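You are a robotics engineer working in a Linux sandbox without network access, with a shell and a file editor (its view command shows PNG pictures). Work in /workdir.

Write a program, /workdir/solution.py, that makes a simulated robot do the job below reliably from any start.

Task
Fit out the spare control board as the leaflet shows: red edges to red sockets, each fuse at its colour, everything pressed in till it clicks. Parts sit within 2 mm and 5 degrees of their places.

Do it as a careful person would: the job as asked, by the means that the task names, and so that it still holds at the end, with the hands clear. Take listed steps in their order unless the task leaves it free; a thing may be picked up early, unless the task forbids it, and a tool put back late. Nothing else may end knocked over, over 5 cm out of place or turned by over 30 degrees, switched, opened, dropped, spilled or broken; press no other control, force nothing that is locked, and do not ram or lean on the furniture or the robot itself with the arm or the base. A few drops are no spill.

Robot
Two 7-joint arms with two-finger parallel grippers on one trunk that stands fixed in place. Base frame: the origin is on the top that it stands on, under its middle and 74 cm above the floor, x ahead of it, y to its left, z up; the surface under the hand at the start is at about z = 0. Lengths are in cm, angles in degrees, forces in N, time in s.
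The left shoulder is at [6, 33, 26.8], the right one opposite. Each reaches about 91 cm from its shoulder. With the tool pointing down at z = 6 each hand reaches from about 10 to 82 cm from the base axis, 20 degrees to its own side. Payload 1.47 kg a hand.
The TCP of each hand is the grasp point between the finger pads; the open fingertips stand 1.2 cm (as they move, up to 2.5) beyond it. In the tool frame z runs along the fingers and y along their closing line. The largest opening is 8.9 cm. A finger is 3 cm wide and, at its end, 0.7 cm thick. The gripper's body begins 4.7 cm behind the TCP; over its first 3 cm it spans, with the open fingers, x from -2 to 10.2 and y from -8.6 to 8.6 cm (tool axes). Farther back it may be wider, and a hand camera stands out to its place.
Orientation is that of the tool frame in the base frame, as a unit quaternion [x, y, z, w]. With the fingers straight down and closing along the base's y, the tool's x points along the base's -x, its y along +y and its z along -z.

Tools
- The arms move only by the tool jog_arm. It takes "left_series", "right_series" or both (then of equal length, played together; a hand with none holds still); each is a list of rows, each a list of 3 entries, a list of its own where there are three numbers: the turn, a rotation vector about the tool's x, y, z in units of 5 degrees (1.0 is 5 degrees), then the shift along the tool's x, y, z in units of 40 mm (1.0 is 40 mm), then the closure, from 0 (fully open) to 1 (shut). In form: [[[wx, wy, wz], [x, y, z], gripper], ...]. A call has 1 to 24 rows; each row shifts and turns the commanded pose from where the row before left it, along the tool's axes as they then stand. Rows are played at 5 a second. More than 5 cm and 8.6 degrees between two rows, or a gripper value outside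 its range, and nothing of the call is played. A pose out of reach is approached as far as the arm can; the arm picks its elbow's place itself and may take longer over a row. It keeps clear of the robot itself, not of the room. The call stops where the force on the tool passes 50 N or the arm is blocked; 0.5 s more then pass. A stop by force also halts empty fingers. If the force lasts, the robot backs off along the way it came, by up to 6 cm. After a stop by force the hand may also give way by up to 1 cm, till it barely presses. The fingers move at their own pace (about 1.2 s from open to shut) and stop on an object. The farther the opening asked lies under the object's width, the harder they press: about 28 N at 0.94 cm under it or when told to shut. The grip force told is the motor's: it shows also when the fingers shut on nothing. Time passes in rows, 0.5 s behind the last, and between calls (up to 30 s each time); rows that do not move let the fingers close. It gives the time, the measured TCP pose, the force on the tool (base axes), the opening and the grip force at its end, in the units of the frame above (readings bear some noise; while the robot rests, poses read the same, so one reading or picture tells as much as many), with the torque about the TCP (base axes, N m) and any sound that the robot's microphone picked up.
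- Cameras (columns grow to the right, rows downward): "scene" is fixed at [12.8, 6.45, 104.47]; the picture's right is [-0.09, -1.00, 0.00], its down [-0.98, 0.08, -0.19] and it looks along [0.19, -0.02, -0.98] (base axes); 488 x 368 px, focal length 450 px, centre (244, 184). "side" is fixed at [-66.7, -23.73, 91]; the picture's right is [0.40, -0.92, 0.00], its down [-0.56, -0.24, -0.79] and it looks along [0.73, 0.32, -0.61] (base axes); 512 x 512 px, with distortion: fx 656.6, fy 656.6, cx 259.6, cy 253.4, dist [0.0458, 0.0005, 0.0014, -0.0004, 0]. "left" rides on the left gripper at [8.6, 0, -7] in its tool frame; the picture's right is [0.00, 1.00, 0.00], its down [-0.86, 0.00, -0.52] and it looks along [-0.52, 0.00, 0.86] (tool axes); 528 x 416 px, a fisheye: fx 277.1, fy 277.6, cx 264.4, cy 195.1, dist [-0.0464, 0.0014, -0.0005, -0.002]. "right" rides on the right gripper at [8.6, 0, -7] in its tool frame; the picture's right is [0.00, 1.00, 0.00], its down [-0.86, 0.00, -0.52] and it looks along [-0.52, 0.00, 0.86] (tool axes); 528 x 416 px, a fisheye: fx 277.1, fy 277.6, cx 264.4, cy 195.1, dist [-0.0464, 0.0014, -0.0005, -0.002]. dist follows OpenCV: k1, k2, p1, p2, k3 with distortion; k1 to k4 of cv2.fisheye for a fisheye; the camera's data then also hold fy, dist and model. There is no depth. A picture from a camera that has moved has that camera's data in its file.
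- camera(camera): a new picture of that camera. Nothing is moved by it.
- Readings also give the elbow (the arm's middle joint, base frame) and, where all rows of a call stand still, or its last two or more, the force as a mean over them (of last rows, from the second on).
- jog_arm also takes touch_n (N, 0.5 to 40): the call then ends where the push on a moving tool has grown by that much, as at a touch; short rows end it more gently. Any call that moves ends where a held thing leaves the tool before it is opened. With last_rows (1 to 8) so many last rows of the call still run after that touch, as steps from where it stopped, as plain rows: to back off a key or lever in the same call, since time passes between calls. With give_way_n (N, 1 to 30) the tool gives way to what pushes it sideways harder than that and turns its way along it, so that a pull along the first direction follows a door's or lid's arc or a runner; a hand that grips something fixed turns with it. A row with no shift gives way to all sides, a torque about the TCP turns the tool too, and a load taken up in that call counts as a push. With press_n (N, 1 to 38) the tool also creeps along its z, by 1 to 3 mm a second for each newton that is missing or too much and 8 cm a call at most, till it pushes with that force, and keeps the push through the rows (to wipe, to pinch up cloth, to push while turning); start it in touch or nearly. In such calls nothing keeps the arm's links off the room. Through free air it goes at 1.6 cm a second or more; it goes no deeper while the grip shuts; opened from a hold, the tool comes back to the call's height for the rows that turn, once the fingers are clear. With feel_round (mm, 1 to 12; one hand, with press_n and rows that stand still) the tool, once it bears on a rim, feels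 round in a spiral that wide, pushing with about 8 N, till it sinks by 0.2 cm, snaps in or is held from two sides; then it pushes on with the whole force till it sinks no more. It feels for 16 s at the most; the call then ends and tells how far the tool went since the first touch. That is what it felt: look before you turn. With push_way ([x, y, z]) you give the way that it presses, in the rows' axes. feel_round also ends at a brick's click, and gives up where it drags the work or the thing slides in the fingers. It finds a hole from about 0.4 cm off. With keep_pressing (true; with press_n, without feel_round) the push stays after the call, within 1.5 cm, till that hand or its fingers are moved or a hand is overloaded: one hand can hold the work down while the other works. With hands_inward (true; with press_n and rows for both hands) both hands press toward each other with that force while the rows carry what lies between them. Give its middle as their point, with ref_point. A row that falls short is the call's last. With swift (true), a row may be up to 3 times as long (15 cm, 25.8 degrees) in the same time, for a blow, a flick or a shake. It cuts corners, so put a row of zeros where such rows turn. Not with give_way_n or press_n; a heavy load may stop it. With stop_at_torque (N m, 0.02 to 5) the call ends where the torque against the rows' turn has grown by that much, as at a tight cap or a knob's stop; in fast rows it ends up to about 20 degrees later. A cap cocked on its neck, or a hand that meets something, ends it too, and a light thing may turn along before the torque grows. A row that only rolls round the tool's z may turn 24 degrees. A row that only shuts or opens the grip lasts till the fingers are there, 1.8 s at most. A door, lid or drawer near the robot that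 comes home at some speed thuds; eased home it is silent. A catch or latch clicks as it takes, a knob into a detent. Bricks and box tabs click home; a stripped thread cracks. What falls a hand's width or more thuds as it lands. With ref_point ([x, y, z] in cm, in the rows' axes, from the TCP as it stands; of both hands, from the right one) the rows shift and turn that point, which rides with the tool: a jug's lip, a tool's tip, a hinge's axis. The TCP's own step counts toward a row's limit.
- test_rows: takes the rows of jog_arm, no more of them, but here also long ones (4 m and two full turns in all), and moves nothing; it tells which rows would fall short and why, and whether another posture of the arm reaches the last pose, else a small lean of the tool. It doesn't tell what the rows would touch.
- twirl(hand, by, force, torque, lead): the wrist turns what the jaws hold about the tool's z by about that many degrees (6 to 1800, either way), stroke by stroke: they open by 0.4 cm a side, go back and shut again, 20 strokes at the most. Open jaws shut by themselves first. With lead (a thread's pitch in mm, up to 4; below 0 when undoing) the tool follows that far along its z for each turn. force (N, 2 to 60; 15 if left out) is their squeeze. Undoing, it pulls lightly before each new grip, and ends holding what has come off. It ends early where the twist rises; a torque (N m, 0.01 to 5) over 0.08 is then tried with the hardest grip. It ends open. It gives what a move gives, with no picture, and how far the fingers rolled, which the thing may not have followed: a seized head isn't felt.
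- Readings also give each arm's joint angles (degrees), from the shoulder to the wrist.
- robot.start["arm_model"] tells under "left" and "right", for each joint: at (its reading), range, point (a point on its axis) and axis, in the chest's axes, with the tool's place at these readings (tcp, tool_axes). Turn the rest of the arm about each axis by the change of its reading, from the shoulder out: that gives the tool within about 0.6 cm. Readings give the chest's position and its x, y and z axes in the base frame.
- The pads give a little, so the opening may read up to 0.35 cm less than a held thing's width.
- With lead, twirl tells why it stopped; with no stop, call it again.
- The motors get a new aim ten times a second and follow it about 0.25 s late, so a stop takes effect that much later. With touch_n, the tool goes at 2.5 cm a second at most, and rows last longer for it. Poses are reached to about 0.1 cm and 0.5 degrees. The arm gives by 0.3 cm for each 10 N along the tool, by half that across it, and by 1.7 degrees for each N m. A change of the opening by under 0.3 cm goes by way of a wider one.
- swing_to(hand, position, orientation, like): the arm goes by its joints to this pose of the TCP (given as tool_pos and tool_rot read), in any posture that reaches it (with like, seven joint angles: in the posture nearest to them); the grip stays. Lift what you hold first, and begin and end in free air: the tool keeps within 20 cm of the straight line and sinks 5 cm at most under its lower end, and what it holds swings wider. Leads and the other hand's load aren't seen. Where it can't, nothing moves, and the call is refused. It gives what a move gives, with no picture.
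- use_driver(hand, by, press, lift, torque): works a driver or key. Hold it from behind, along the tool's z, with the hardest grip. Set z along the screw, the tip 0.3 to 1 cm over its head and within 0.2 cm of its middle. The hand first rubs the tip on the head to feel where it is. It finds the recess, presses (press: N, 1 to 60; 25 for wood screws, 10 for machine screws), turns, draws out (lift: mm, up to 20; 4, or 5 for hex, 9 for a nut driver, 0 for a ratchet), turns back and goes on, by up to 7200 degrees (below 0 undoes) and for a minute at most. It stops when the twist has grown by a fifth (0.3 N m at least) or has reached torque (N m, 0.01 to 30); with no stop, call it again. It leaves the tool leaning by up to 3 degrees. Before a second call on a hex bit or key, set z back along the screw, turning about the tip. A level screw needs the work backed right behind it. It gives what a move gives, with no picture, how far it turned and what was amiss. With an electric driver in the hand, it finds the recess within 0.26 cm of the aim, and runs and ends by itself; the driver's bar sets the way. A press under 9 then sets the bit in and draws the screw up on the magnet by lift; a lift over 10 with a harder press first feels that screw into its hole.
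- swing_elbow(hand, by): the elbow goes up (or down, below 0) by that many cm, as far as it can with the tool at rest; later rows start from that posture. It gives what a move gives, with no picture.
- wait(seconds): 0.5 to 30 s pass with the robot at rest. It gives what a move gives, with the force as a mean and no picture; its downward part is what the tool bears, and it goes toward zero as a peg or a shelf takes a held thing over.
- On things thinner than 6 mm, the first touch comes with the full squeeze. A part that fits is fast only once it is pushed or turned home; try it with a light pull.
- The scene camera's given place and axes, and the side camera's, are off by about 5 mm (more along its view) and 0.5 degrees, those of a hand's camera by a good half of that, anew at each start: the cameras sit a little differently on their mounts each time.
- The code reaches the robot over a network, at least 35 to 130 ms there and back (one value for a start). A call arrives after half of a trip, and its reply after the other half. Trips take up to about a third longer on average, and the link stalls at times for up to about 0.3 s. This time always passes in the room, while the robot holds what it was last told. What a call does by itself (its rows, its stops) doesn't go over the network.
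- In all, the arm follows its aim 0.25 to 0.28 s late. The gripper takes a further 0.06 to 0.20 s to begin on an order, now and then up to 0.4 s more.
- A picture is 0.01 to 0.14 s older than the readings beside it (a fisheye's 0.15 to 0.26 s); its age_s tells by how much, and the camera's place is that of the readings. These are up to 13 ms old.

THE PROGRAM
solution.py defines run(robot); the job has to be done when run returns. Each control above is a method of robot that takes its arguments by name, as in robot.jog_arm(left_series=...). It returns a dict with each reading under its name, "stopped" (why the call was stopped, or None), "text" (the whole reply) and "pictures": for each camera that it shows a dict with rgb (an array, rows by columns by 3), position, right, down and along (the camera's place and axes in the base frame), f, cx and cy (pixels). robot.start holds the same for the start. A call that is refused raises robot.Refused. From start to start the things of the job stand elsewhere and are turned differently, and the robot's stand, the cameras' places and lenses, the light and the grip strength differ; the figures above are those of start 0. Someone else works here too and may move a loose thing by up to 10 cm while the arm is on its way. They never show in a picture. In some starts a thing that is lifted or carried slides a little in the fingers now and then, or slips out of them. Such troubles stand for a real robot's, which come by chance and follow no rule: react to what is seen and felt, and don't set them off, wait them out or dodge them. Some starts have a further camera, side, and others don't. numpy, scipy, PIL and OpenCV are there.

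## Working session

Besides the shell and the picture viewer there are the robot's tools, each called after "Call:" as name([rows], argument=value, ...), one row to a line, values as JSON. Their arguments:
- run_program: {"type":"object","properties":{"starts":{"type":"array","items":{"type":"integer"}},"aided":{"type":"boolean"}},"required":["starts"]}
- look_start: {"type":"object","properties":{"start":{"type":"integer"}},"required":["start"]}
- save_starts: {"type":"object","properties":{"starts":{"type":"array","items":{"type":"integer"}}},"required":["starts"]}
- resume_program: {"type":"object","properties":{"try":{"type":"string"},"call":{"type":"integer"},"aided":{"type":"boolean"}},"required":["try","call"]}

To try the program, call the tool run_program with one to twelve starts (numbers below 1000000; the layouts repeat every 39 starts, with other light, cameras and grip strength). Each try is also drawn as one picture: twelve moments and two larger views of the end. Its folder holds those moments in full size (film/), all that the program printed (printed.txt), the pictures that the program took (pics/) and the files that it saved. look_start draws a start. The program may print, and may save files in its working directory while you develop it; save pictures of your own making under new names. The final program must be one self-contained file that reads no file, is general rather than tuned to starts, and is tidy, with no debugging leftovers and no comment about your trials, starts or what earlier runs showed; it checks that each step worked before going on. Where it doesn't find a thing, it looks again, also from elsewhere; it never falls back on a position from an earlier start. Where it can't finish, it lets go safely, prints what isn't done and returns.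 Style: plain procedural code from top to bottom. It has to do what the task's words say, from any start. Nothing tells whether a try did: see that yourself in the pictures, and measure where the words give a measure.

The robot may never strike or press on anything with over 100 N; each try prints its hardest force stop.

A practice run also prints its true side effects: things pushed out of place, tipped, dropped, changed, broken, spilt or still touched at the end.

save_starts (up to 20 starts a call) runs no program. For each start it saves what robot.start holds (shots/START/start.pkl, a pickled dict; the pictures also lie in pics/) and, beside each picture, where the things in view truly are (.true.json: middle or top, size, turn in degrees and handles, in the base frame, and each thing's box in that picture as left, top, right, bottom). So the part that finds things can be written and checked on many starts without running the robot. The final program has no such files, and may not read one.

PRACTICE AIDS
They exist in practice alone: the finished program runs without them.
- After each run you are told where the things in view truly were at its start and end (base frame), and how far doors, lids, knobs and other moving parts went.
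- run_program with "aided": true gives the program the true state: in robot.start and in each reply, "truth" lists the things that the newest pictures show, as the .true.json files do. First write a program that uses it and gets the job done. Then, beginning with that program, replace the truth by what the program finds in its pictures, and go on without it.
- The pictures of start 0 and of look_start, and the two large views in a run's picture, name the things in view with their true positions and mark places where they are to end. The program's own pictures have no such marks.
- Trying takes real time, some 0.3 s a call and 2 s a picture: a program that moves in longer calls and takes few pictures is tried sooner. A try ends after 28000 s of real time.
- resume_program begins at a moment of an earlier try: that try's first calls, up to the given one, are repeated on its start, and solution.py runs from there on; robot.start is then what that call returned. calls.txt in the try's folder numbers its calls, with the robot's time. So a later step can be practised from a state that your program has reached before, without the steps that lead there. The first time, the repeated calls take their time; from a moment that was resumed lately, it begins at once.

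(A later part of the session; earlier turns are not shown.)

```bash
cd /workdir; cat src/motion.py src/vision.py
```

```text
# ---------------------------------------------------------------- moving the hands

FULL_GAP = 8.9


def call(name, **arguments):
    reply = getattr(state["robot"], name)(**arguments)
    state["readings"].update(reply)
    state["tool"] = {hand: tool_pose(hand) for hand in HANDS}
    heard = str(reply.get("heard"))
    if "snap" in heard or "pop" in heard:
        state["clicked"] = heard.rfind("snap") > heard.rfind("pop")
    trace(name, arguments, reply)
    return reply


def tool_pose(hand):
    readings = state["readings"]
    return frame(Rotation.from_quat(readings[hand + "_tool_rot"]).as_matrix(), readings[hand + "_tool_pos"])


def rows_between(start, goal, closure, step):
    spin = rotation_vector(start[:3, :3].T @ goal[:3, :3])
    shift = goal[:3, 3] - start[:3, 3]
    count = max(1, int(np.ceil(max(np.linalg.norm(shift) / step, np.degrees(np.linalg.norm(spin)) / 6))))
    rows = []
    for i in range(count):
        rot = start[:3, :3] @ cv2.Rodrigues(spin * i / count)[0]
        rows.append([(np.degrees(spin) / count / 5).tolist(), (rot.T @ shift / count / 4).tolist(), closure])
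    return rows


def jog(hand, *goals, step=1.0, rest=0, **options):
    """Leads the tool straight through the goals, then stands still for some rows; gives the last reply."""
    rows, start, closure = [], state["tool"][hand], state["closure"][hand]
    for goal in goals:
        rows += rows_between(start, goal, closure, step)
        start = goal
    rows += [[[0, 0, 0], [0, 0, 0], closure]] * rest
    for i in range(0, len(rows), 24):
        reply = call("jog_arm", **{hand + "_series": rows[i:i + 24]}, **options)
        if reply["stopped"]:
            break
    return reply


def creep(hand, *goals, step=0.5, touch_n=6, rest=0):
    """A short, gentle move; with the tool set to give way it also ends closer to its goal."""
    return jog(hand, *goals, step=step, rest=rest, touch_n=touch_n, give_way_n=20)


def arrived(hand, goal):
    distance, angle = apart(state["tool"][hand], goal)
    return distance < 0.8 and angle < 3


def set_gap(hand, gap):
    state["closure"][hand] = float(np.clip(1 - gap / FULL_GAP, 0, 1))
    return jog(hand, rest=1)[hand + "_finger_gap"]


def swing(hand, posture, goal=None, depth=0):
    """One joint move to the posture; in halves where it is long, strays from the straight line, or is refused.

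    A short piece that is still refused is jogged.
    Gives "there", "refused", "stopped", or "astray" if the arm took another posture.
    """
    start = joints_of(hand)
    poses = tool_frames(hand, np.linspace(start, posture, 9))
    tips, goal = poses[:, :3, 3], poses[-1] if goal is None else goal
    stray = np.linalg.norm(tips - np.linspace(tips[0], tips[-1], 9), axis=1).max()
    if np.abs(posture - start).max() < 75 and stray < 12 and tips[:, 2].min() > min(tips[0, 2], tips[-1, 2]) - 3:
        try:
            reply = call("swing_to", hand=hand, position=goal[:3, 3].tolist(), like=posture.tolist(),
                         orientation=Rotation.from_matrix(goal[:3, :3]).as_quat().tolist())
            if reply["stopped"] or not arrived(hand, goal):
                return "stopped"
            meant, taken = arm_balls(hand, [posture, joints_of(hand)])
            return "there" if np.linalg.norm(meant - taken, axis=1).max() < 5 else "astray"
        except state["robot"].Refused as refusal:
            trace("refused", posture, refusal)
    if depth == 5:
        stopped = jog(hand, goal, step=2, touch_n=8)["stopped"]
        return "there" if arrived(hand, goal) else "stopped" if stopped else "refused"
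    outcome = swing(hand, (start + posture) / 2, None, depth + 1)
    return swing(hand, posture, goal, depth + 1) if outcome == "there" else outcome


def travel(hand, goal, postures):
    """Brings the tool through free air to the goal, in the first of these postures that it can get to.

    A part is carried low and well over the bench where there is such a way.
    """
    over_bench = (state["board"] @ frame(None, [0, -4, 0]), np.array([47, 24, 26]))
    for zone in [None] if state["held"][hand] is None else [over_bench, None]:
        for posture in postures[:4]:
            outcome = "refused"
            for passing in plan_path(hand, joints_of(hand), posture, zone) or []:
                outcome = swing(hand, passing, goal if passing is posture else None)
                if outcome != "there":
                    break
            trace("travel", (hand, posture, zone), outcome)
            if outcome == "stopped":
                jog(hand, shifted(state["tool"][hand], 3 * UP), touch_n=10)
                return False
            if outcome != "refused" and arrived(hand, goal):
                return True
    return False


def choose_parking(hand):
    """A folded posture, turned as far from the work as the room allows."""
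    arm, best, least = state["arms"][hand], None, np.inf
    toward = state["board"][:3, 3] - arm["points"][0]
    facing = np.degrees(np.arctan2(toward[1], toward[0])) * arm["axes"][0, 2]
    work = [(state["board"] @ frame(None, [0, -2, 0]), np.array([36, 18, 60]))]
    for shoulder, elbow in ((-15, 125), (-25, 145), (-35, 130), (-42, 152)):
        for way in (-1, 1):
            for roll in (-90, 0, 90, 160):
                q = np.tile([0.0, shoulder, 0, elbow, 0, 180 - shoulder - elbow, roll], (36, 1))
                q[:, 0] = np.clip(facing + way * 5 * np.arange(36), *EASY_RANGE[0])
                gaps = clearances(hand, q, [[0, 0, 0, 4.0]])[:, 1:].min(1)
                balls = arm_balls(hand, q)
                room = np.minimum(box_distance(balls, work)[:, arm["links"] >= 4].mean(1), 20)
                room += np.minimum(np.linalg.norm((balls - state["board"][:3, 3])[..., :2], axis=-1).min(1), 30)
                costs = (np.arange(36) / 4 - room + 4 * np.maximum(4 - gaps, 0)
                         + 4 * np.maximum(2.5 - np.minimum.accumulate(gaps), 0))
                if costs.min() < least:
                    best, least = q[costs.argmin()], costs.min()
    return best


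def park(hand):
    posture = state["parking"][hand]
    pose = tool_frames(hand, posture)[0]
    return arrived(hand, pose) or travel(hand, pose, [posture] * 3)


def take_up(hand):
    """Makes this the working hand."""
    state["active"] = hand
    park(other_hand(hand))
# ---------------------------------------------------------------- fitting box models to pictures

FAR = np.float32(1e4)
FACE_NORMALS = np.repeat(np.eye(3), 2, 0) * np.tile([-1, 1], 3)[:, None]


def bounding_corners(model):
    lo, hi = model["bounds"]
    return lo + SIGNS * (hi - lo)


def middle_of(model):
    return sum(model["bounds"]) / 2


def blur(image, sigma):
    return cv2.GaussianBlur(image, (0, 0), sigma, borderType=cv2.BORDER_REPLICATE).reshape(image.shape)


def sample_rays(view, density):
    """Rays (3, rows, columns) through the whole picture; staggered, so that straight edges fall evenly."""
    cache = state.setdefault("rays", {})
    key = (view["name"], density)
    if key not in cache:
        v, u = np.indices((int(view["rgb"].shape[0] * density), int(view["rgb"].shape[1] * density)))
        pixels = np.dstack([u + (v * 0.618) % 1, v + (u * 0.618) % 1]) / density - 0.5
        cache[key] = np.ascontiguousarray(rays(view["lens"], pixels).transpose(2, 0, 1), np.float32)
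    return cache[key]


def window_round(view, points, pad):
    """The pixel box (left, top, right, bottom) that holds these points, or None if they are out of view."""
    local = apply(inverse(view["camera"]), points)
    pixels = project(view["lens"], np.vstack([local, (local + local[::-1][np.argsort(local[:, 0])]) / 2]))
    size = np.array(view["rgb"].shape[1::-1])
    lo = np.clip(np.floor((pixels.min(0) - pad) / 4) * 4, 0, size).astype(int)
    hi = np.clip(np.ceil((pixels.max(0) + pad) / 4) * 4, 0, size).astype(int)
    return (*lo, *hi) if (hi - lo).min() >= 12 and local[:, 2].max() > 1 else None


def cast(model, T, view, window, density):
    """Depth and box number for each ray of the window; also the rays and their origin in the model's frame."""
    left, top, right, bottom = (int(edge * density) for edge in window)
    camera = inverse(T) @ view["camera"]
    along = np.tensordot(camera[:3, :3].astype(np.float32), sample_rays(view, density)[:, top:bottom, left:right], 1)
    reciprocal = 1 / (along + np.float32(1e-12))
    local = apply(inverse(camera), model["corners"])
    pixels = (project(view["lens"], local) + 0.5) * density - [left, top]
    span = (pixels.max(1) - pixels.min(1)).max(1, keepdims=True)
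    pad = 1.5 + span * span / (1000 * density)
    size = [right - left, bottom - top]
    first = np.clip(pixels.min(1) - pad, 0, size).astype(int)
    last = np.clip(pixels.max(1) + pad + 1, 0, size).astype(int)
    lo = (model["lo"] - camera[:3, 3]).astype(np.float32)[..., None, None]
    hi = (model["hi"] - camera[:3, 3]).astype(np.float32)[..., None, None]
    depth = np.full(size[::-1], FAR)
    number = np.full(size[::-1], -1, np.int32)
    for i in np.flatnonzero((last > first).all(1) & (local[..., 2].max(1) > 0.5)):
        area = np.s_[first[i, 1]:last[i, 1], first[i, 0]:last[i, 0]]
        a, b = lo[i] * reciprocal[(slice(None),) + area], hi[i] * reciprocal[(slice(None),) + area]
        enter = np.minimum(a, b).max(0)
        hit = (enter < np.maximum(a, b).min(0)) & (enter < depth[area]) & (enter > 0)
        np.copyto(depth[area], enter, where=hit)
        number[area][hit] = i
    return depth, number, along, camera[:3, 3].astype(np.float32)


def make_patch(view, model, T, pad, screens=()):
    """The piece of a view round a model, with the (model, pose) pairs that may hide some of it."""
    window = window_round(view, apply(T, bounding_corners(model)), pad)
    if window is None:
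        return None
    return {"view": view, "window": window, "screens": list(screens) + view["fingers"], "layers": {}}


def patch_layer(patch, scale, density):
    """The patch's pixels at a scale, their weights, and the depth of what may hide the model."""
    if (scale, density) not in patch["layers"]:
        view, (left, top, right, bottom) = patch["view"], patch["window"]
        size = (int((right - left) * scale), int((bottom - top) * scale))
        image = cv2.resize(view["rgb"][top:bottom, left:right], size, interpolation=cv2.INTER_AREA)
        usable = cv2.resize(view["usable"][top:bottom, left:right], size, interpolation=cv2.INTER_AREA)
        depth = np.full((size[1] * density, size[0] * density), FAR)
        for model, T in patch["screens"]:
            depth = np.minimum(depth, cast(model, T, view, patch["window"], scale * density)[0])
        patch["layers"][scale, density] = image, usable, depth
    return patch["layers"][scale, density]


def colour_priors(model, T, groups, up):
    """Expected colour of each (material, face) group, and how firmly it is held: shade and gloss are loose."""
    albedo = model["colours"][groups // 6]
    facing = FACE_NORMALS[groups % 6] @ T[:3, :3].T @ up
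    expected = albedo * (0.74 + 0.26 * facing)[:, None]
    gloss = np.where(facing > 0.6, 0.5, 0.07) + 0.6 * (np.ptp(albedo, axis=1) < 0.1 * albedo.max(1)) * albedo[:, 0]
    spread = (0.4 ** 2 * albedo[:, :, None] * albedo[:, None, :] + (gloss ** 2)[:, None, None]
              + 0.06 ** 2 * np.eye(3))
    return expected, 0.06 ** 2 * np.linalg.inv(spread)


def compare(model, T, patch, level, slopes=True):
    """Draws the model into the patch in the best fitting colours and tells how well that matches.

    Gives the cost with and without the model, and the normal equations for a nudge about the model's origin.
    """
    scale, density, sigma, sharpen = level
    view = patch["view"]
    image, usable, screen = patch_layer(patch, scale, density)
    height, width = usable.shape
    depth, number, along, origin = cast(model, T, view, patch["window"], scale * density)
    hit = (number >= 0) & (depth < screen + 0.1)
    if hit.sum() < 6:
        return None
    shrink = lambda a: cv2.resize(a.astype(np.float32), (width, height), interpolation=cv2.INTER_AREA)
    hidden = cv2.dilate(shrink((number >= 0) & ~hit), np.ones((3, 3), np.uint8))
    mask = (usable * (hidden < 0.1))[..., None]
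    boxes, direction = number[hit], along[:, hit].T
    entry = (np.where(direction > 0, model["lo"][boxes], model["hi"][boxes]) - origin) / (direction + 1e-12)
    axis = entry.argmax(1)
    faces = 2 * axis + (direction[np.arange(len(axis)), axis] < 0)
    groups, members = np.unique(model["material"][boxes] * 6 + faces, return_inverse=True)
    count = len(groups)
    label = np.full(hit.shape, count)
    label[hit] = members
    rows, columns = np.nonzero(hit)
    cover = np.bincount(((rows // density) * width + columns // density) * count + members,
                        minlength=height * width * count).reshape(height, width, count)
    cover = cover.astype(np.float32) / density ** 2
    if "ground" in patch and not sharpen:
        behind = shrink(patch["ground"])
    else:
        outside = (cv2.dilate(shrink(number >= 0), np.ones((3, 3), np.uint8)) < 0.05) * usable + 1e-5
        outside = np.dstack([image * outside[..., None], outside]).astype(np.float32)
        behind = blur(outside, 2.0) + 0.02 * cv2.blur(outside, (21, 21))
        behind = behind[..., :3] / behind[..., 3:]

    def filtered(layers, own):
        layers = blur(blur(layers, own) * mask if own else layers * mask, sigma)
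        return (layers - sharpen * blur(layers, 2.0)).reshape(height * width, -1)

    lens_blur = 0.62 * scale
    empty = 1 - blur(cover.sum(2), lens_blur)[..., None]
    target, basis = filtered(image - empty * behind, 0), filtered(cover, lens_blur)
    expected, firmness = colour_priors(model, T, groups, view["up"])
    firmness = firmness * (0.5 * (basis ** 2).sum(0) + 0.02)[:, None, None]
    prior = np.zeros((count, 3, count, 3))
    prior[np.arange(count), :, np.arange(count), :] = firmness
    prior = prior.reshape(3 * count, 3 * count)
    tolerance = 0.22 * (1 - 0.65 * sharpen)
    weight = np.ones((height * width, 1), np.float32)
    for _ in range(2):
        system = np.kron(basis.T @ (basis * weight), np.eye(3)) + prior
        colours = np.linalg.solve(system, (basis.T @ (target * weight)).ravel() + prior @ expected.ravel())
        residual = target - basis @ colours.reshape(-1, 3).astype(np.float32)
        squared = (residual ** 2).sum(1, keepdims=True) / tolerance ** 2
        weight = 1 / np.sqrt(1 + squared)
    off = colours - expected.ravel()
    plain = 2 * np.sqrt(1 + (filtered(image - behind, 0) ** 2).sum(1) / tolerance ** 2) - 2
    misfit, odd_colours = 2 * np.sqrt(1 + squared[:, 0]) - 2, off @ prior @ off / tolerance ** 2
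    own = empty.ravel() < 0.97
    materials = (cover * mask).reshape(-1, count) @ np.eye(len(model["names"]), dtype=np.float32)[groups // 6]
    result = {"cost": float(misfit.sum() + odd_colours), "plain": float(plain.sum()), "contrast": float(plain[own].sum()),
              "gain": float((plain - misfit)[own].sum() - odd_colours), "area": float(materials.sum()),
              "tints": materials.T ** 2 @ np.c_[tint_of(image).reshape(-1, 2), np.ones(len(own))] / scale ** 2,
              "colours": colours.reshape(-1, 3), "groups": groups, "residual": residual, "cover": cover,
              "behind": behind, "weight": weight, "mask": mask}
    if not slopes:
        return result

    palette = np.vstack([colours.reshape(-1, 3), np.zeros(3)]).astype(np.float32)
    to_camera = inverse(view["camera"]) @ T
    change = np.zeros((height * width, 18), np.float32)
    for axis, (down, right) in enumerate(((0, 1), (1, 0))):
        rows, columns = np.nonzero(label[down:, right:] != label[:label.shape[0] - down, :label.shape[1] - right])
        pair = (rows, columns), (rows + down, columns + right)
        shades = [palette[label[at]] + (label[at] == count)[:, None] * behind[at[0] // density, at[1] // density]
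                  for at in pair]
        second = depth[pair[1]] < depth[pair[0]]
        at = rows + down * second, columns + right * second
        point = origin + along[:, at[0], at[1]].T * depth[at][:, None]
        local = apply(to_camera, point)
        moved = project(view["lens"], local[:, None] + 0.01 * np.vstack([np.zeros(3), view["camera"][:3, :3]]))
        flow = (moved[:, 1:, axis] - moved[:, :1, axis]) * (100 * scale)
        flow = np.hstack([flow, np.cross(point @ T[:3, :3].T, flow)])
        values = ((shades[0] - shades[1])[:, :, None] * flow[:, None, :] / (2 * density)).reshape(-1, 18)
        for at in pair:
            np.add.at(change, (at[0] // density) * width + at[1] // density, values.astype(np.float32))
    J = filtered(change.reshape(height, width, 18), lens_blur).reshape(-1, 3, 6)
    weighted = (J * weight[:, :, None]).reshape(-1, 6)
    coupling = (basis.T @ weighted.reshape(-1, 18)).reshape(3 * count, 6)
    result["H"] = (weighted.T @ J.reshape(-1, 6) - coupling.T @ np.linalg.solve(system, coupling)) / tolerance ** 2
    result["J"] = J
    result["g"] = weighted.T @ residual.ravel() / tolerance ** 2
    return result


# Levels of detail: picture scale, rays per pixel and side, extra blur, and how much of the smooth part is dropped.
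COARSE, ROUGH, MEDIUM, FINE = (0.25, 2, 1.6, 0.0), (0.5, 1, 1.3, 0.0), (0.5, 2, 0.7, 0.6), (1, 2, 0.6, 0.95)


def firmness_of(shift, degrees):
    """Information matrix for these standard deviations (one number or one per axis)."""
    return np.diag(1 / np.r_[np.broadcast_to(shift, 3), np.radians(np.broadcast_to(degrees, 3))] ** 2)


def in_axes(information, T):
    """An information matrix that was given in the axes of T, in the outer axes."""
    turned = np.kron(np.eye(2), T[:3, :3])
    return turned @ information @ turned.T


def refine(model, T, patches, levels, anchor=None):
    """Gauss-Newton on the pose. anchor is (pose, information): what is known beforehand.

    Gives the pose, the last comparison of each patch, and the information about the pose.
    """
    known, information = anchor or (T, np.zeros((6, 6)))
    results, H = [], np.zeros((6, 6))
    for level, rounds in levels:
        best, least, step = T, np.inf, np.zeros(6)
        for _ in range(rounds):
            trial = [r for r in (compare(model, T, patch, level) for patch in patches) if r]
            if not trial:
                return best, results, H
            off = difference(known, T)
            cost = sum(r["cost"] for r in trial) + off @ information @ off
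            if cost > 1.02 * least:
                step = 0.35 * step
            else:
                best, least, results, H = T, cost, trial, sum(r["H"] for r in trial)
                to_middle = np.eye(6)
                to_middle[:3, 3:] = np.cross(T[:3, :3] @ middle_of(model), np.eye(3))
                damping = to_middle.T @ firmness_of(0.8, 25) @ to_middle
                step = 1.3 * np.linalg.solve(H + information + damping, sum(r["g"] for r in trial) + information @ off)
            T = nudged(best, step)
            if step @ H @ step < 0.0003 * sum(r["plain"] for r in results):
                break
    return T, results, H
```

```bash
cd /workdir; cat src/views.py src/search.py src/parts.py
```

```text
TABLE_COLOUR = np.array([0.75, 0.6, 0.38])


def finger_tip(gap):
    """How far the fingertips stand beyond the TCP at this opening."""
    return np.sqrt(5.47 ** 2 - (gap / 2 - 0.9) ** 2) - 2.96


# Where the outline of the shut fingertips has its middle, as the hand's camera sees it.
SHUT_TIP = np.array([1.5, 0, finger_tip(0) - 0.14])


def finger_boxes(gap):
    tip, boxes = finger_tip(gap), []
    for side in (-1, 1):
        inner = side * gap / 2
        boxes += [("black", -1.6, 1.6, inner, inner + side * 0.62, tip - 4.0, tip),
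                  ("black", -0.8, 0.8, inner, inner + side * 1.3, tip - 5.0, tip - 0.7),
                  ("black", -1.7, 1.7, inner, inner + side * 2.6, tip - 8.0, tip - 4.0)]
    return boxes


def light_of(rgb, usable):
    """Colour and strength of the light, judged by the bench top."""
    pixels = rgb[::4, ::4][usable[::4, ::4] > 0]
    red, green, blue = (pixels + 0.01).T
    wood = (red > 0.25) & (green / red > 0.62) & (green / red < 0.95) & (blue / green > 0.42) & (blue / green < 0.76)
    if wood.sum() < 50:
        return np.ones(3)
    bright = pixels[wood][red[wood] >= np.median(red[wood])]
    return np.median(bright, 0) / TABLE_COLOUR


def robot_balls(camera):
    """Balls that cover the robot, without the wrist and hand that carry this camera."""
    balls = [TRUNK_BALLS]
    for hand in HANDS:
        arm = state["arms"][hand]
        moving = np.c_[arm_balls(hand, joints_of(hand))[0], arm["radii"]]
        balls += [arm["column"], moving[arm["links"] < (5 if hand == camera else 7)]]
    return np.vstack(balls)


def make_view(name, picture):
    rgb = picture["rgb"].astype(np.float32) / 255
    view = {"name": name, "lens": lens_of(picture), "rgb": rgb, "nominal": camera_frame(picture), "up": UP,
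            "fingers": [], "usable": np.ones(rgb.shape[:2], np.float32)}
    view["camera"] = view["nominal"] @ state["mount"].get(name, np.eye(4))
    if name in HANDS:
        view["tool"] = view["nominal"] @ inverse(state["camera_in_tool"][name])
        view["gap"] = state["readings"][name + "_finger_gap"]
        view["fingers"] = [(make_model(finger_boxes(view["gap"])), view["tool"])]
        along = sample_rays(view, 1)
        view["usable"] = ((along[2] > 0.52) & (along[1] < 0.62 * along[2])).astype(np.float32)
    view["rgb"] = (rgb / light_of(rgb, view["usable"])).astype(np.float32)
    view["tint"] = tint_of(blur(view["rgb"], 0.7))
    view["robot"] = robot_balls(name)
    return view


def look(hand, settle=0.7):
    time.sleep(settle)
    picture = state["robot"].camera(camera=hand)["pictures"][hand]
    view = make_view(hand, picture)
    state["tool"][hand] = view["tool"]
    trace("picture", picture, view)
    return view


def fit(model, T, views, levels, anchor=None, screens=(), pad=10):
    patches = [patch for patch in (make_patch(view, model, T, pad, screens) for view in views) if patch]
    return refine(model, T, patches, levels, anchor)


def calibrate():
    """Solves for the board's pose and the cameras' mounts from all sightings of the board and of the fingertips."""
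    for _ in range(3):
        H, g = np.zeros((18, 18)), np.zeros(18)
        H[:6, :6] = firmness_of([5, 5, 0.04], [0.1, 0.1, 10])
        flat = frame(turn("z", heading(state["board"])), state["board"][:3, 3] * [1, 1, 0])
        g[:6] = H[:6, :6] @ difference(flat, state["board"])
        for i, hand in enumerate(HANDS):
            own = np.s_[6 + 6 * i:12 + 6 * i]
            H[own, own] = firmness_of(0.25, 0.4)
            g[own] = H[own, own] @ difference(np.eye(4), state["mount"][hand])
            for nominal, seen, information in state["sightings"][hand]:
                camera = nominal @ state["mount"][hand]
                lever = np.cross(np.eye(3), state["board"][:3, 3] - camera[:3, 3])
                J = np.zeros((6, 18))
                J[:, :6] = np.eye(6)
                J[:, own] = -np.block([[np.eye(3), -lever], [np.zeros((3, 3)), np.eye(3)]]) @ np.kron(np.eye(2), camera[:3, :3])
                H += J.T @ information @ J
                g += J.T @ information @ difference(camera @ seen, state["board"])
            if hand in state["fingertips"]:
                ray = state["fingertips"][hand]
                tip = apply(inverse(state["camera_in_tool"][hand] @ state["mount"][hand]), SHUT_TIP)
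                J = (np.eye(3) - np.outer(ray, ray)) @ np.hstack([np.eye(3), -np.cross(np.eye(3), tip)]) / 0.025
                H[own, own] += J.T @ J
                g[own] += J.T @ tip / 0.025
        step = np.linalg.solve(H, g)
        state["board"] = nudged(state["board"], step[:6])
        for i, hand in enumerate(HANDS):
            state["mount"][hand] = state["mount"][hand] @ nudged(np.eye(4), step[6 + 6 * i:12 + 6 * i])


def sight_board(view, levels):
    """Notes where the view shows the board, and how surely."""
    view["camera"] = view["nominal"] @ state["mount"][view["name"]]
    T, _, H = fit(MODELS["board"], state["board"], [view], levels, (state["board"], firmness_of(0.3, 1.5)))
    ray = T[:3, 3] - view["camera"][:3, 3]
    distance = np.linalg.norm(ray)
    spread = (np.linalg.inv(H * 0.08 + firmness_of(5, 20))
              + np.linalg.inv(firmness_of(0.001 * distance, np.array([0.0125, 0.0125, 0.004]) * distance)))
    spread[:3, :3] += np.outer(ray, ray) * (0.0004 * distance) ** 2
    state["sightings"][view["name"]].append((view["nominal"], inverse(view["camera"]) @ T, np.linalg.inv(spread)))


def sight_fingertips(hand, views):
    """Notes in which direction the hand's camera sees the shut fingertips: they stay dark while all else changes."""
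    views = [view for view in views if view["name"] == hand and view["gap"] < 0.2]
    if len(views) < 3:
        return
    to_camera, step = inverse(state["camera_in_tool"][hand] @ state["mount"][hand]), 0.02
    ys, zs = np.arange(-2, 2, step), np.arange(-2, 1.5, step)
    points = grid([SHUT_TIP[0]], ys, finger_tip(0) + zs)[0].swapaxes(0, 1)
    pixels = project(views[0]["lens"], apply(to_camera, points)).astype(np.float32)
    image = np.percentile([cv2.remap(view["rgb"].sum(2), pixels, None, cv2.INTER_LINEAR) for view in views], 70, axis=0)
    black, bright = np.percentile(image, [8, 80])
    dark = np.clip((0.7 * bright + 0.3 * black - image) / (0.4 * (bright - black) + 1e-6), 0, 1)
    across = dark[(zs > -0.9) & (zs < -0.5)].mean(0)
    middle = across @ ys / (across.sum() + 1e-6)
    if 1.1 < across.sum() * step < 1.35 and abs(middle) < 0.6:
        end = dark[(zs > -0.6) & (zs < 0.4)][:, np.abs(np.abs(ys - middle) - 0.33) < 0.15].sum(0).mean() * step - 0.6
        state["fingertips"][hand] = unit(apply(to_camera, [SHUT_TIP[0], middle, finger_tip(0) + end]))


# ---------------------------------------------------------------- finding the board, the leaflet and the holders

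def tint_of(rgb):
    """Warm-cold and green-purple shares of a colour; shadows leave them as they are."""
    red, green, blue = np.moveaxis(np.log(rgb + 0.04), -1, 0)
    return np.stack([red - blue, 2.5 * (green - (red + blue) / 2)], -1).astype(np.float32)


BENCH_TINT, GREY_TINT, PAPER_TINT = tint_of(TABLE_COLOUR), np.float32([0.08, 0]), np.float32([0.28, 0.05])
PANEL = frame(turn("x", 55), [0, -9.65, 0])


def near_tint(view, tint, spread):
    return np.exp(-(((view["tint"] - tint) / spread) ** 2).sum(-1) ** 2).astype(np.float32)


def open_view(view):
    """1 where the robot's own parts leave the view free."""
    if "open" not in view:
        height, width = view["usable"].shape
        along = sample_rays(view, 0.5)
        hidden = np.zeros(along.shape[1:], bool)
        for model, T in view["fingers"]:
            hidden |= cast(model, T, view, (0, 0, width, height), 0.5)[1] >= 0
        for centre, radius in zip(apply(inverse(view["camera"]), view["robot"][:, :3]), view["robot"][:, 3]):
            if centre @ centre > (radius + 1) ** 2:
                hidden |= np.tensordot(centre.astype(np.float32), along, 1) > np.sqrt(centre @ centre - radius ** 2)
        hidden = cv2.dilate(hidden.astype(np.uint8), np.ones((5, 5), np.uint8))
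        view["open"] = view["usable"] * (1 - cv2.resize(hidden, (width, height)))
    return view["open"]


def sampled(view, image, points):
    """The image's values where the view shows these points (rows, columns, 3), else 0."""
    local = apply(inverse(view["camera"]), points)
    pixels = np.where(local[..., 2:] > 1, project(view["lens"], local), -9).astype(np.float32)
    return cv2.remap(np.asarray(image, np.float32), pixels, None, cv2.INTER_LINEAR)


def grid(*axes):
    return np.stack(np.meshgrid(*axes, indexing="ij"), -1)


def find_plates(views, height, zones, evidence, count):
    """The likeliest poses, up to a half turn, of a plate made of nested rectangles (half sizes, outermost first).

    evidence gives, for a view, a picture with one layer for each zone.
    """
    cell = 0.7
    points = grid(np.arange(-25, 90, cell), np.arange(-70, 80, cell), [height])[:, :, 0]
    layers, seen = 0, 0.3
    for view in views:
        toward = view["camera"][:3, 3] - points
        weight = np.maximum(toward[..., 2], 0) * (40 / np.linalg.norm(toward, axis=-1)) ** 3 / 40
        layers = layers + sampled(view, evidence(view) * open_view(view)[..., None], points) * weight[..., None]
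        seen = seen + sampled(view, open_view(view), points) * weight
    layers = (layers / seen[..., None]).astype(np.float32)
    offsets = grid(*[np.arange(-20, 21) * cell] * 2)
    yaws, scores = np.arange(0, 180, 5), []
    for yaw in yaws:
        inside = [(np.abs(offsets @ turn("z", yaw)[:2, :2]) < zone).all(-1) for zone in zones] + [False]
        scores.append(sum(cv2.filter2D(layers[..., i], -1, np.float32(inside[i] & ~np.bool_(inside[i + 1])))
                          for i in range(len(zones))) / inside[0].sum())
    scores, found = np.array(scores), []
    for _ in range(count):
        k, i, j = np.unravel_index(scores.argmax(), scores.shape)
        found.append((frame(turn("z", yaws[k]), points[i, j] * [1, 1, 0]), scores[k, i, j]))
        scores[:, np.linalg.norm(points - points[i, j], axis=-1) < 10] = -1
    return found


def fit_flat(model, T, views, screens=()):
    """Fits a thing that lies flat on the bench; gives its pose and the share of the contrast that it explains."""
    levels = [(ROUGH, 5), (MEDIUM, 3)]
    T, results, _ = fit(model, T, views, levels, (T, firmness_of([3, 3, 0.01], [0.02, 0.02, 10])), screens)
    return T, 1 - sum(r["cost"] for r in results) / sum(r["plain"] for r in results) if results else 0


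def best_views(views, T, count):
    """Those views that show the surroundings of this pose largest."""
    points = apply(T, grid([-7, 0, 7], [-4, 0, 4], [1.0])[:, :, 0])
    sizes = [sampled(view, open_view(view), points).mean() ** 2 * (view["camera"][2, 3] * view["lens"]["f"][0] ** 2)
             / np.linalg.norm(view["camera"][:3, 3] - T[:3, 3]) ** 3 for view in views]
    return [views[i] for i in np.argsort(sizes)[::-1][:count] if sizes[i] > 0.2 * max(sizes)]


def board_evidence(view):
    bench, grey = near_tint(view, BENCH_TINT, 0.2), near_tint(view, GREY_TINT, 0.2)
    green = np.clip((view["tint"][..., 1] - view["tint"][..., 0]) * 3, 0, 1)
    return np.dstack([(bench - green) / 2, grey - bench, 2 * green - bench])


def find_board(views):
    (T, score), = find_plates(views, 1.3, [(11.5, 8), (10, 6.6), (8.2, 5.2)], board_evidence, 1)
    if score < 0.15:
        return None
    views = best_views(views, T, 2)
    fits = sorted((fit_flat(MODELS["board"], T @ frame(turn("z", yaw)), views) for yaw in (0, 180)), key=lambda f: -f[1])
    trace("board", score, fits)
    return fits[0][0] if fits[0][1] > max(0.2, fits[1][1] + 0.04) else None


def find_leaflet(views):
    """Shifts and turns the leaflet's slanting panel, behind the board, till it covers paper and no bench."""
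    spots = grid(np.arange(-22.5, 23, 1.0), [-1.5, -0.5, 0.5, 1.5, 4, 7, 10, 13, 16], [0.0]).reshape(-1, 3)
    inside = (np.abs(spots[:, 0]) < 21) & (spots[:, 1] > 0)
    spots = np.where(spots[:, 1:2] > 0, apply(PANEL, spots), spots + PANEL[:3, 3])
    layers = [(near_tint(view, PAPER_TINT, 0.17) - near_tint(view, BENCH_TINT, 0.2)) * open_view(view) for view in views]
    T = state["board"] @ frame(None, [0, 31, 0])
    for step, count in ((2.0, 6), (0.6, 3), (0.2, 2)):
        steps = grid(*[np.arange(-count, count + 1) * step] * 3).reshape(-1, 3)
        poses = np.array([T @ frame(turn("z", 2 * yaw), [x, y, 0]) for x, y, yaw in steps])
        points = spots @ poses[:, :3, :3].transpose(0, 2, 1) + poses[:, None, :3, 3]
        paper = sum(sampled(view, blur(layer, 1 + step), points) for view, layer in zip(views, layers))
        T = poses[np.argmax(paper @ np.where(inside, 0.5, -1))]
    return T


def holder_evidence(view):
    bench, grey = near_tint(view, BENCH_TINT, 0.2), near_tint(view, GREY_TINT, 0.14)
    return np.dstack([(bench - grey) / 2, 2 * grey - 1 - bench])


def find_holders(views):
    holders = []
    for T, score in find_plates(views, 0.5, [(10, 7), (8.5, 5.5)], holder_evidence, 2):
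        if score > 0.15:
            near = best_views(views, T, 2)
            fits = [(kind, *fit_flat(MODELS[kind], T @ frame(turn("z", yaw)), near))
                    for kind in ("driver holder", "module holder") for yaw in (0, 180)]
            trace("holder", score, fits)
            kind, pose, _ = max(fits, key=lambda f: f[2])
            holders.append({"kind": kind, "pose": pose})
    return holders
# ---------------------------------------------------------------- finding and recognising the parts

KEY_COLOURS = {"axis driver": "blue", "extruder driver": "gold", "red fuse": "red", "blue fuse": "sky",
               "yellow fuse": "yellow", "terminal block": "green", "radio module": "red", "host module": "purple",
               "fan bridge": "orange"}
HUES = sorted(set(KEY_COLOURS.values()))
CELL = 0.4
LEAFLET_PANEL = make_model([("paper", -21.3, 21.3, -0.3, 33, -0.6, 0.1)])


def radius_of(kind):
    return np.linalg.norm(np.subtract(*MODELS[kind]["bounds"])) / 2


def centre_of(part):
    return apply(part["pose"], middle_of(MODELS[part["kind"]]))


def scenery(without=()):
    """(model, pose) of the board, the holders and the parts that are known and not in a hand."""
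    things = [thing for thing in state["holders"] + state["parts"] if not any(thing is other for other in without)]
    return [(MODELS["board"], state["board"])] + [(MODELS[thing["kind"]], thing["pose"]) for thing in things]


def study(view):
    """Marks in the view what neither the bench nor a known thing explains: in all, then by hue.

    Also notes which pixels can be judged, and how the view would look without the strange things.
    """
    height, width = view["usable"].shape
    albedo, depth = np.tile(np.float32(TABLE_COLOUR), (height, width, 1)), np.full((height, width), FAR)
    large = np.zeros((height, width), np.uint8)
    for model, T in scenery():
        window = window_round(view, apply(T, bounding_corners(model)), 12)
        if window is not None:
            area = np.s_[window[1]:window[3], window[0]:window[2]]
            reach, number = cast(model, T, view, window, 1)[:2]
            nearer = reach < depth[area]
            large[area] |= nearer & (model is MODELS["fan bridge"] or model is MODELS["host module"])
            depth[area][nearer], albedo[area][nearer] = reach[nearer], model["colours"][model["material"][number[nearer]]]
    on_thing = (depth < FAR)[..., None]
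    vivid = 1.22 * tint_of(albedo) + on_thing * GREY_TINT
    dull = np.where(on_thing, GREY_TINT, 0.95 * BENCH_TINT)
    kernel = cv2.getStructuringElement(cv2.MORPH_ELLIPSE, (2 * int(2.5 + 25 / view["camera"][2, 3]) + 1,) * 2)
    excess = np.zeros((height, width), np.float32)
    for angle in np.arange(12) * np.pi / 6:
        way = np.float32([np.cos(angle), np.sin(angle)])
        excess = np.maximum(excess, view["tint"] @ way - cv2.dilate(np.maximum(vivid @ way, dull @ way), kernel))
    strange = np.clip((excess - 0.12 - 0.15 * (np.linalg.norm(vivid - dull, axis=-1) > 0.3)) / 0.15, 0, 1).astype(np.float32)
    strange *= 1 - cv2.dilate(large, np.ones((3, 3), np.uint8))
    colour = view["tint"] - GREY_TINT
    strength = np.linalg.norm(colour, axis=-1) + 1e-6
    layers = [strange]
    for hue in HUES:
        match = colour @ np.float32(unit(tint_of(np.array(COLOURS[hue])))) / strength
        layers.append(strange * np.clip((match - 0.88) / 0.07, 0, 1) * np.clip((strength - 0.3) / 0.3, 0, 1))
    panel = cast(LEAFLET_PANEL, state["leaflet"] @ PANEL, view, (0, 0, width, height), 0.5)[1] >= 0
    panel = cv2.resize(cv2.dilate(panel.astype(np.uint8), np.ones((3, 3), np.uint8)), (width, height))
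    view["strange"], view["judged"] = np.dstack(layers), open_view(view) * (1 - panel)
    plain = (1 - strange) * view["judged"] + 1e-4
    light, dark = (cv2.blur(image.sum(2) * plain, (81, 81)) for image in (view["rgb"], albedo))
    shade = np.clip(view["rgb"].sum(2) / albedo.sum(2) * dark / light, 0.6, 1.15)
    view["ground"] = albedo * (light / dark * (shade + strange * (1 - shade)))[..., None]


def support_height(points):
    """Height of the bench, a holder's plate or the board under these points."""
    height = np.zeros(points.shape[:-1])
    plates = [(holder["pose"], (8.5, 5.5), PLATE_TOP) for holder in state["holders"]]
    for T, half, top in plates + [(state["board"], (10, 6.6), PLATE_TOP), (state["board"], (8.2, 5.2), PCB_TOP)]:
        height[(np.abs(apply(inverse(T), points)[..., :2]) < half).all(-1)] = top
    return height


def clear_map():
    """Starts a new map of the bench, in the board's axes, of the things that are not yet recognised."""
    points = apply(state["board"], grid(np.arange(-56, 54, CELL), np.arange(-35, 39, CELL), [0.0])[:, :, 0])
    local = apply(inverse(state["leaflet"]), points)
    inside = (np.abs(local[..., 0]) > 24) | (local[..., 1] < -10)
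    for centre in [np.zeros(3)] + [state["arms"][hand]["points"][0] for hand in HANDS]:
        inside &= np.linalg.norm((points - centre)[..., :2], axis=-1) > 6.6
    points[..., 2] = support_height(points) + 0.7
    state["map"] = {"points": points, "inside": inside, "weight": np.zeros(inside.shape),
                    "layers": np.zeros(inside.shape + (1 + len(HUES),), np.float32)}


def update_map(views):
    chart = state["map"]
    total, weights = 0, 0
    for view in views:
        study(view)
        toward = view["camera"][:3, 3] - chart["points"]
        distance = np.linalg.norm(toward, axis=-1)
        weight = sampled(view, view["judged"], chart["points"]) * (toward[..., 2] / distance) ** 3 * (30 / distance) ** 2
        weight *= chart["inside"] * (toward[..., 2] > 0.42 * distance)
        seen = np.dstack([sampled(view, layer, chart["points"]) for layer in cv2.split(view["strange"])])
        total, weights = total + seen * weight[..., None], weights + weight
    kept = np.where(weights > 0, 0.4 * np.minimum(chart["weight"], 1.0), chart["weight"])
    chart["layers"] = np.float32((total + chart["layers"] * kept[..., None]) / (weights + kept + 1e-9)[..., None])
    chart["weight"] = weights + kept


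def map_peaks(layer, sigma, least):
    """Points (n, 3) and heights of the layer's peaks, after smoothing by sigma (cm); highest first."""
    smooth = blur(np.ascontiguousarray(layer), sigma / CELL)
    size = 2 * int(1 + 1.5 * sigma / CELL) + 1
    peaks = (smooth >= cv2.dilate(smooth, np.ones((size, size), np.uint8))) & (smooth > least)
    order = np.argsort(-smooth[peaks])
    return state["map"]["points"][peaks][order], smooth[peaks][order]


def hue_layer(layers, kind):
    return layers[..., 1 + HUES.index(KEY_COLOURS[kind])]


def strange_middle(views, kind, near):
    """The point near this one round which all the views show most of something of this kind."""
    size = radius_of(kind)
    step = size / 6
    steps = np.arange(-12, 13) * step
    points = grid(near[0] + steps, near[1] + steps, np.arange(0, 5.5, step))
    flat, filled = points.reshape(len(steps), -1, 3), 1.0
    for view in views:
        unlike = np.clip(np.abs(view["rgb"] - view["ground"]).sum(2) / view["ground"].sum(2) * 4 - 0.5, 0, 1)
        image = 0.7 * np.maximum(view["strange"][..., 0], unlike) + 0.3 * hue_layer(view["strange"], kind)
        image = np.where(view["judged"] > 0, image, 0.3)
        filled = np.minimum(filled, sampled(view, image, flat))
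    filled = gaussian_filter(filled.reshape(points.shape[:3]), 2.8, mode="constant")
    filled *= np.exp(-((points - near)[..., :2] ** 2).sum(-1) / (2 * (1.3 * size) ** 2))
    return points.reshape(-1, 3)[filled.argmax()]


def tilting(way, onto):
    """The shortest turn that takes one direction onto another."""
    axis = np.cross(way, onto)
    angle = np.degrees(np.arctan2(np.linalg.norm(axis), np.dot(way, onto)))
    return turn(axis if np.linalg.norm(axis) > 1e-6 else "y", angle)


def trial_turns():
    """Orientations that cover all the ways a part may lie, up to a half turn about its own upright."""
    ups = [(0, 0, 1), (0, 0, -1), (1, 0, 0), (0, 1, 0), (1, 0, 1), (0, 1, 1), (1, 0, -1), (0, 1, -1), (1, 1, 0), (1, -1, 0)]
    return [turn("z", yaw) @ tilting(unit(up), UP) for up in ups for yaw in range(0, 360 if any(up[:2]) else 180, 36)]


def share_of(results):
    """How much of the contrast, where the model lies, the model explains."""
    return sum(r["gain"] for r in results) / (sum(r["contrast"] for r in results) + 1e-9)


def seen_tint(model, results, material):
    """Mean tint of the pixels where the model has this material, and how many they are."""
    if material not in model["names"] or not results:
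        return np.zeros(2), 0
    *total, area = sum(r["tints"][model["names"].index(material)] for r in results)
    return np.array(total) / (area + 1e-9) - GREY_TINT, area


def hue_agreement(kind, results):
    """From 0 to 1, how well the part shows its key colour; near 0.5 where little of that is in view."""
    (seen, area), expected = seen_tint(MODELS[kind], results, KEY_COLOURS[kind]), tint_of(np.array(COLOURS[KEY_COLOURS[kind]]))
    along = seen @ unit(expected)
    agreement = (along - np.linalg.norm(seen - along * unit(expected))) / (0.25 * np.linalg.norm(expected))
    doubt = 0.1 * sum(r["tints"][:, 2].sum() for r in results) + 1
    return (np.clip(agreement, 0, 1) * area + doubt / 2) / (area + doubt)


def redness(kind, results):
    """From 0 to 1, how red the part is where its red edge should be."""
    seen, area = seen_tint(MODELS[kind], results, "red")
    return (np.clip(seen @ unit(tint_of(np.array(COLOURS["red"]))), 0, 1) * area + 4) / (area + 10)


def total_cost(kind, T, patches, level):
    model = MODELS[kind]
    results = [compare(model, T, patch, level, False) for patch in patches]
    if not all(results):
        return np.inf
    corners = apply(T, model["centres"][:, None] + (2 * SIGNS - 1) * model["halves"][:, None])
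    sunk = 2 * max(0, (support_height(corners) - corners[..., 2]).max() - 0.3)
    odd = 0.3 * (1 - hue_agreement(kind, results)) + 0.6 * (level in (MEDIUM, FINE)) * (1 - redness(kind, results))
    return sum(r["cost"] for r in results) * (1 + sunk + odd)


HALF_TURN = frame(turn("z", 180))


def recognise(views, near, kind):
    """The pose in which a part of this kind best fits the strange thing near this point."""
    model, middle, reach = MODELS[kind], strange_middle(views, kind, near), 0.9 * radius_of(kind)
    room = make_model([("black", *[-reach, reach] * 3)])
    patches = [patch for patch in (make_patch(view, room, frame(None, middle), 4, scenery()) for view in views) if patch]
    for patch in patches:
        left, top, right, bottom = patch["window"]
        patch["ground"] = patch["view"]["ground"][top:bottom, left:right]
    first = COARSE if reach > 2.5 else ROUGH
    trials = [frame(rot, middle - rot @ middle_of(model)) for rot in trial_turns()]
    for level, rounds, keep in ((first, 0, 45), (first, 2, 16), (first, 5, 6), (ROUGH, 3, 3), (MEDIUM, 4, 3), (FINE, 4, 1)):
        if level == MEDIUM:
            trials += [T @ HALF_TURN for T in trials]
        trials = [refine(model, T, patches, [(level, rounds)])[0] for T in trials]
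        costs = [total_cost(kind, T, patches, level) for T in trials]
        ranked, trials = [trials[i] for i in np.argsort(costs)], []
        trace("ranked", level, (ranked, np.sort(costs)))
        for T in ranked:
            if len(trials) < keep and all(apart(T, other)[1] > 10 for other in trials):
                trials.append(T)
    return trials[0]


def judge(kind, T, views, screens):
    """How well a part in this pose explains the views; lead tells how much redder its red edge is than the other."""
    model = MODELS[kind]
    patches = [patch for patch in (make_patch(view, model, T, 8, screens) for view in views) if patch]
    medium, own, turned = ([r for r in (compare(model, pose, patch, level, False) for patch in patches) if r]
                           for pose, level in ((T, MEDIUM), (T, FINE), (T @ HALF_TURN, FINE)))
    verdict = {"share": share_of(medium), "fine": share_of(own), "hue": hue_agreement(kind, own), "gain": sum(r["gain"] for r in medium),
               "lead": redness(kind, own) - redness(kind, turned)}
    alike = (verdict["share"] > 0.5 and verdict["fine"] > 0.2) or (verdict["fine"] > 0.45 and verdict["hue"] > 0.7)
    verdict["good"] = alike and verdict["lead"] > -0.1
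    return verdict
```

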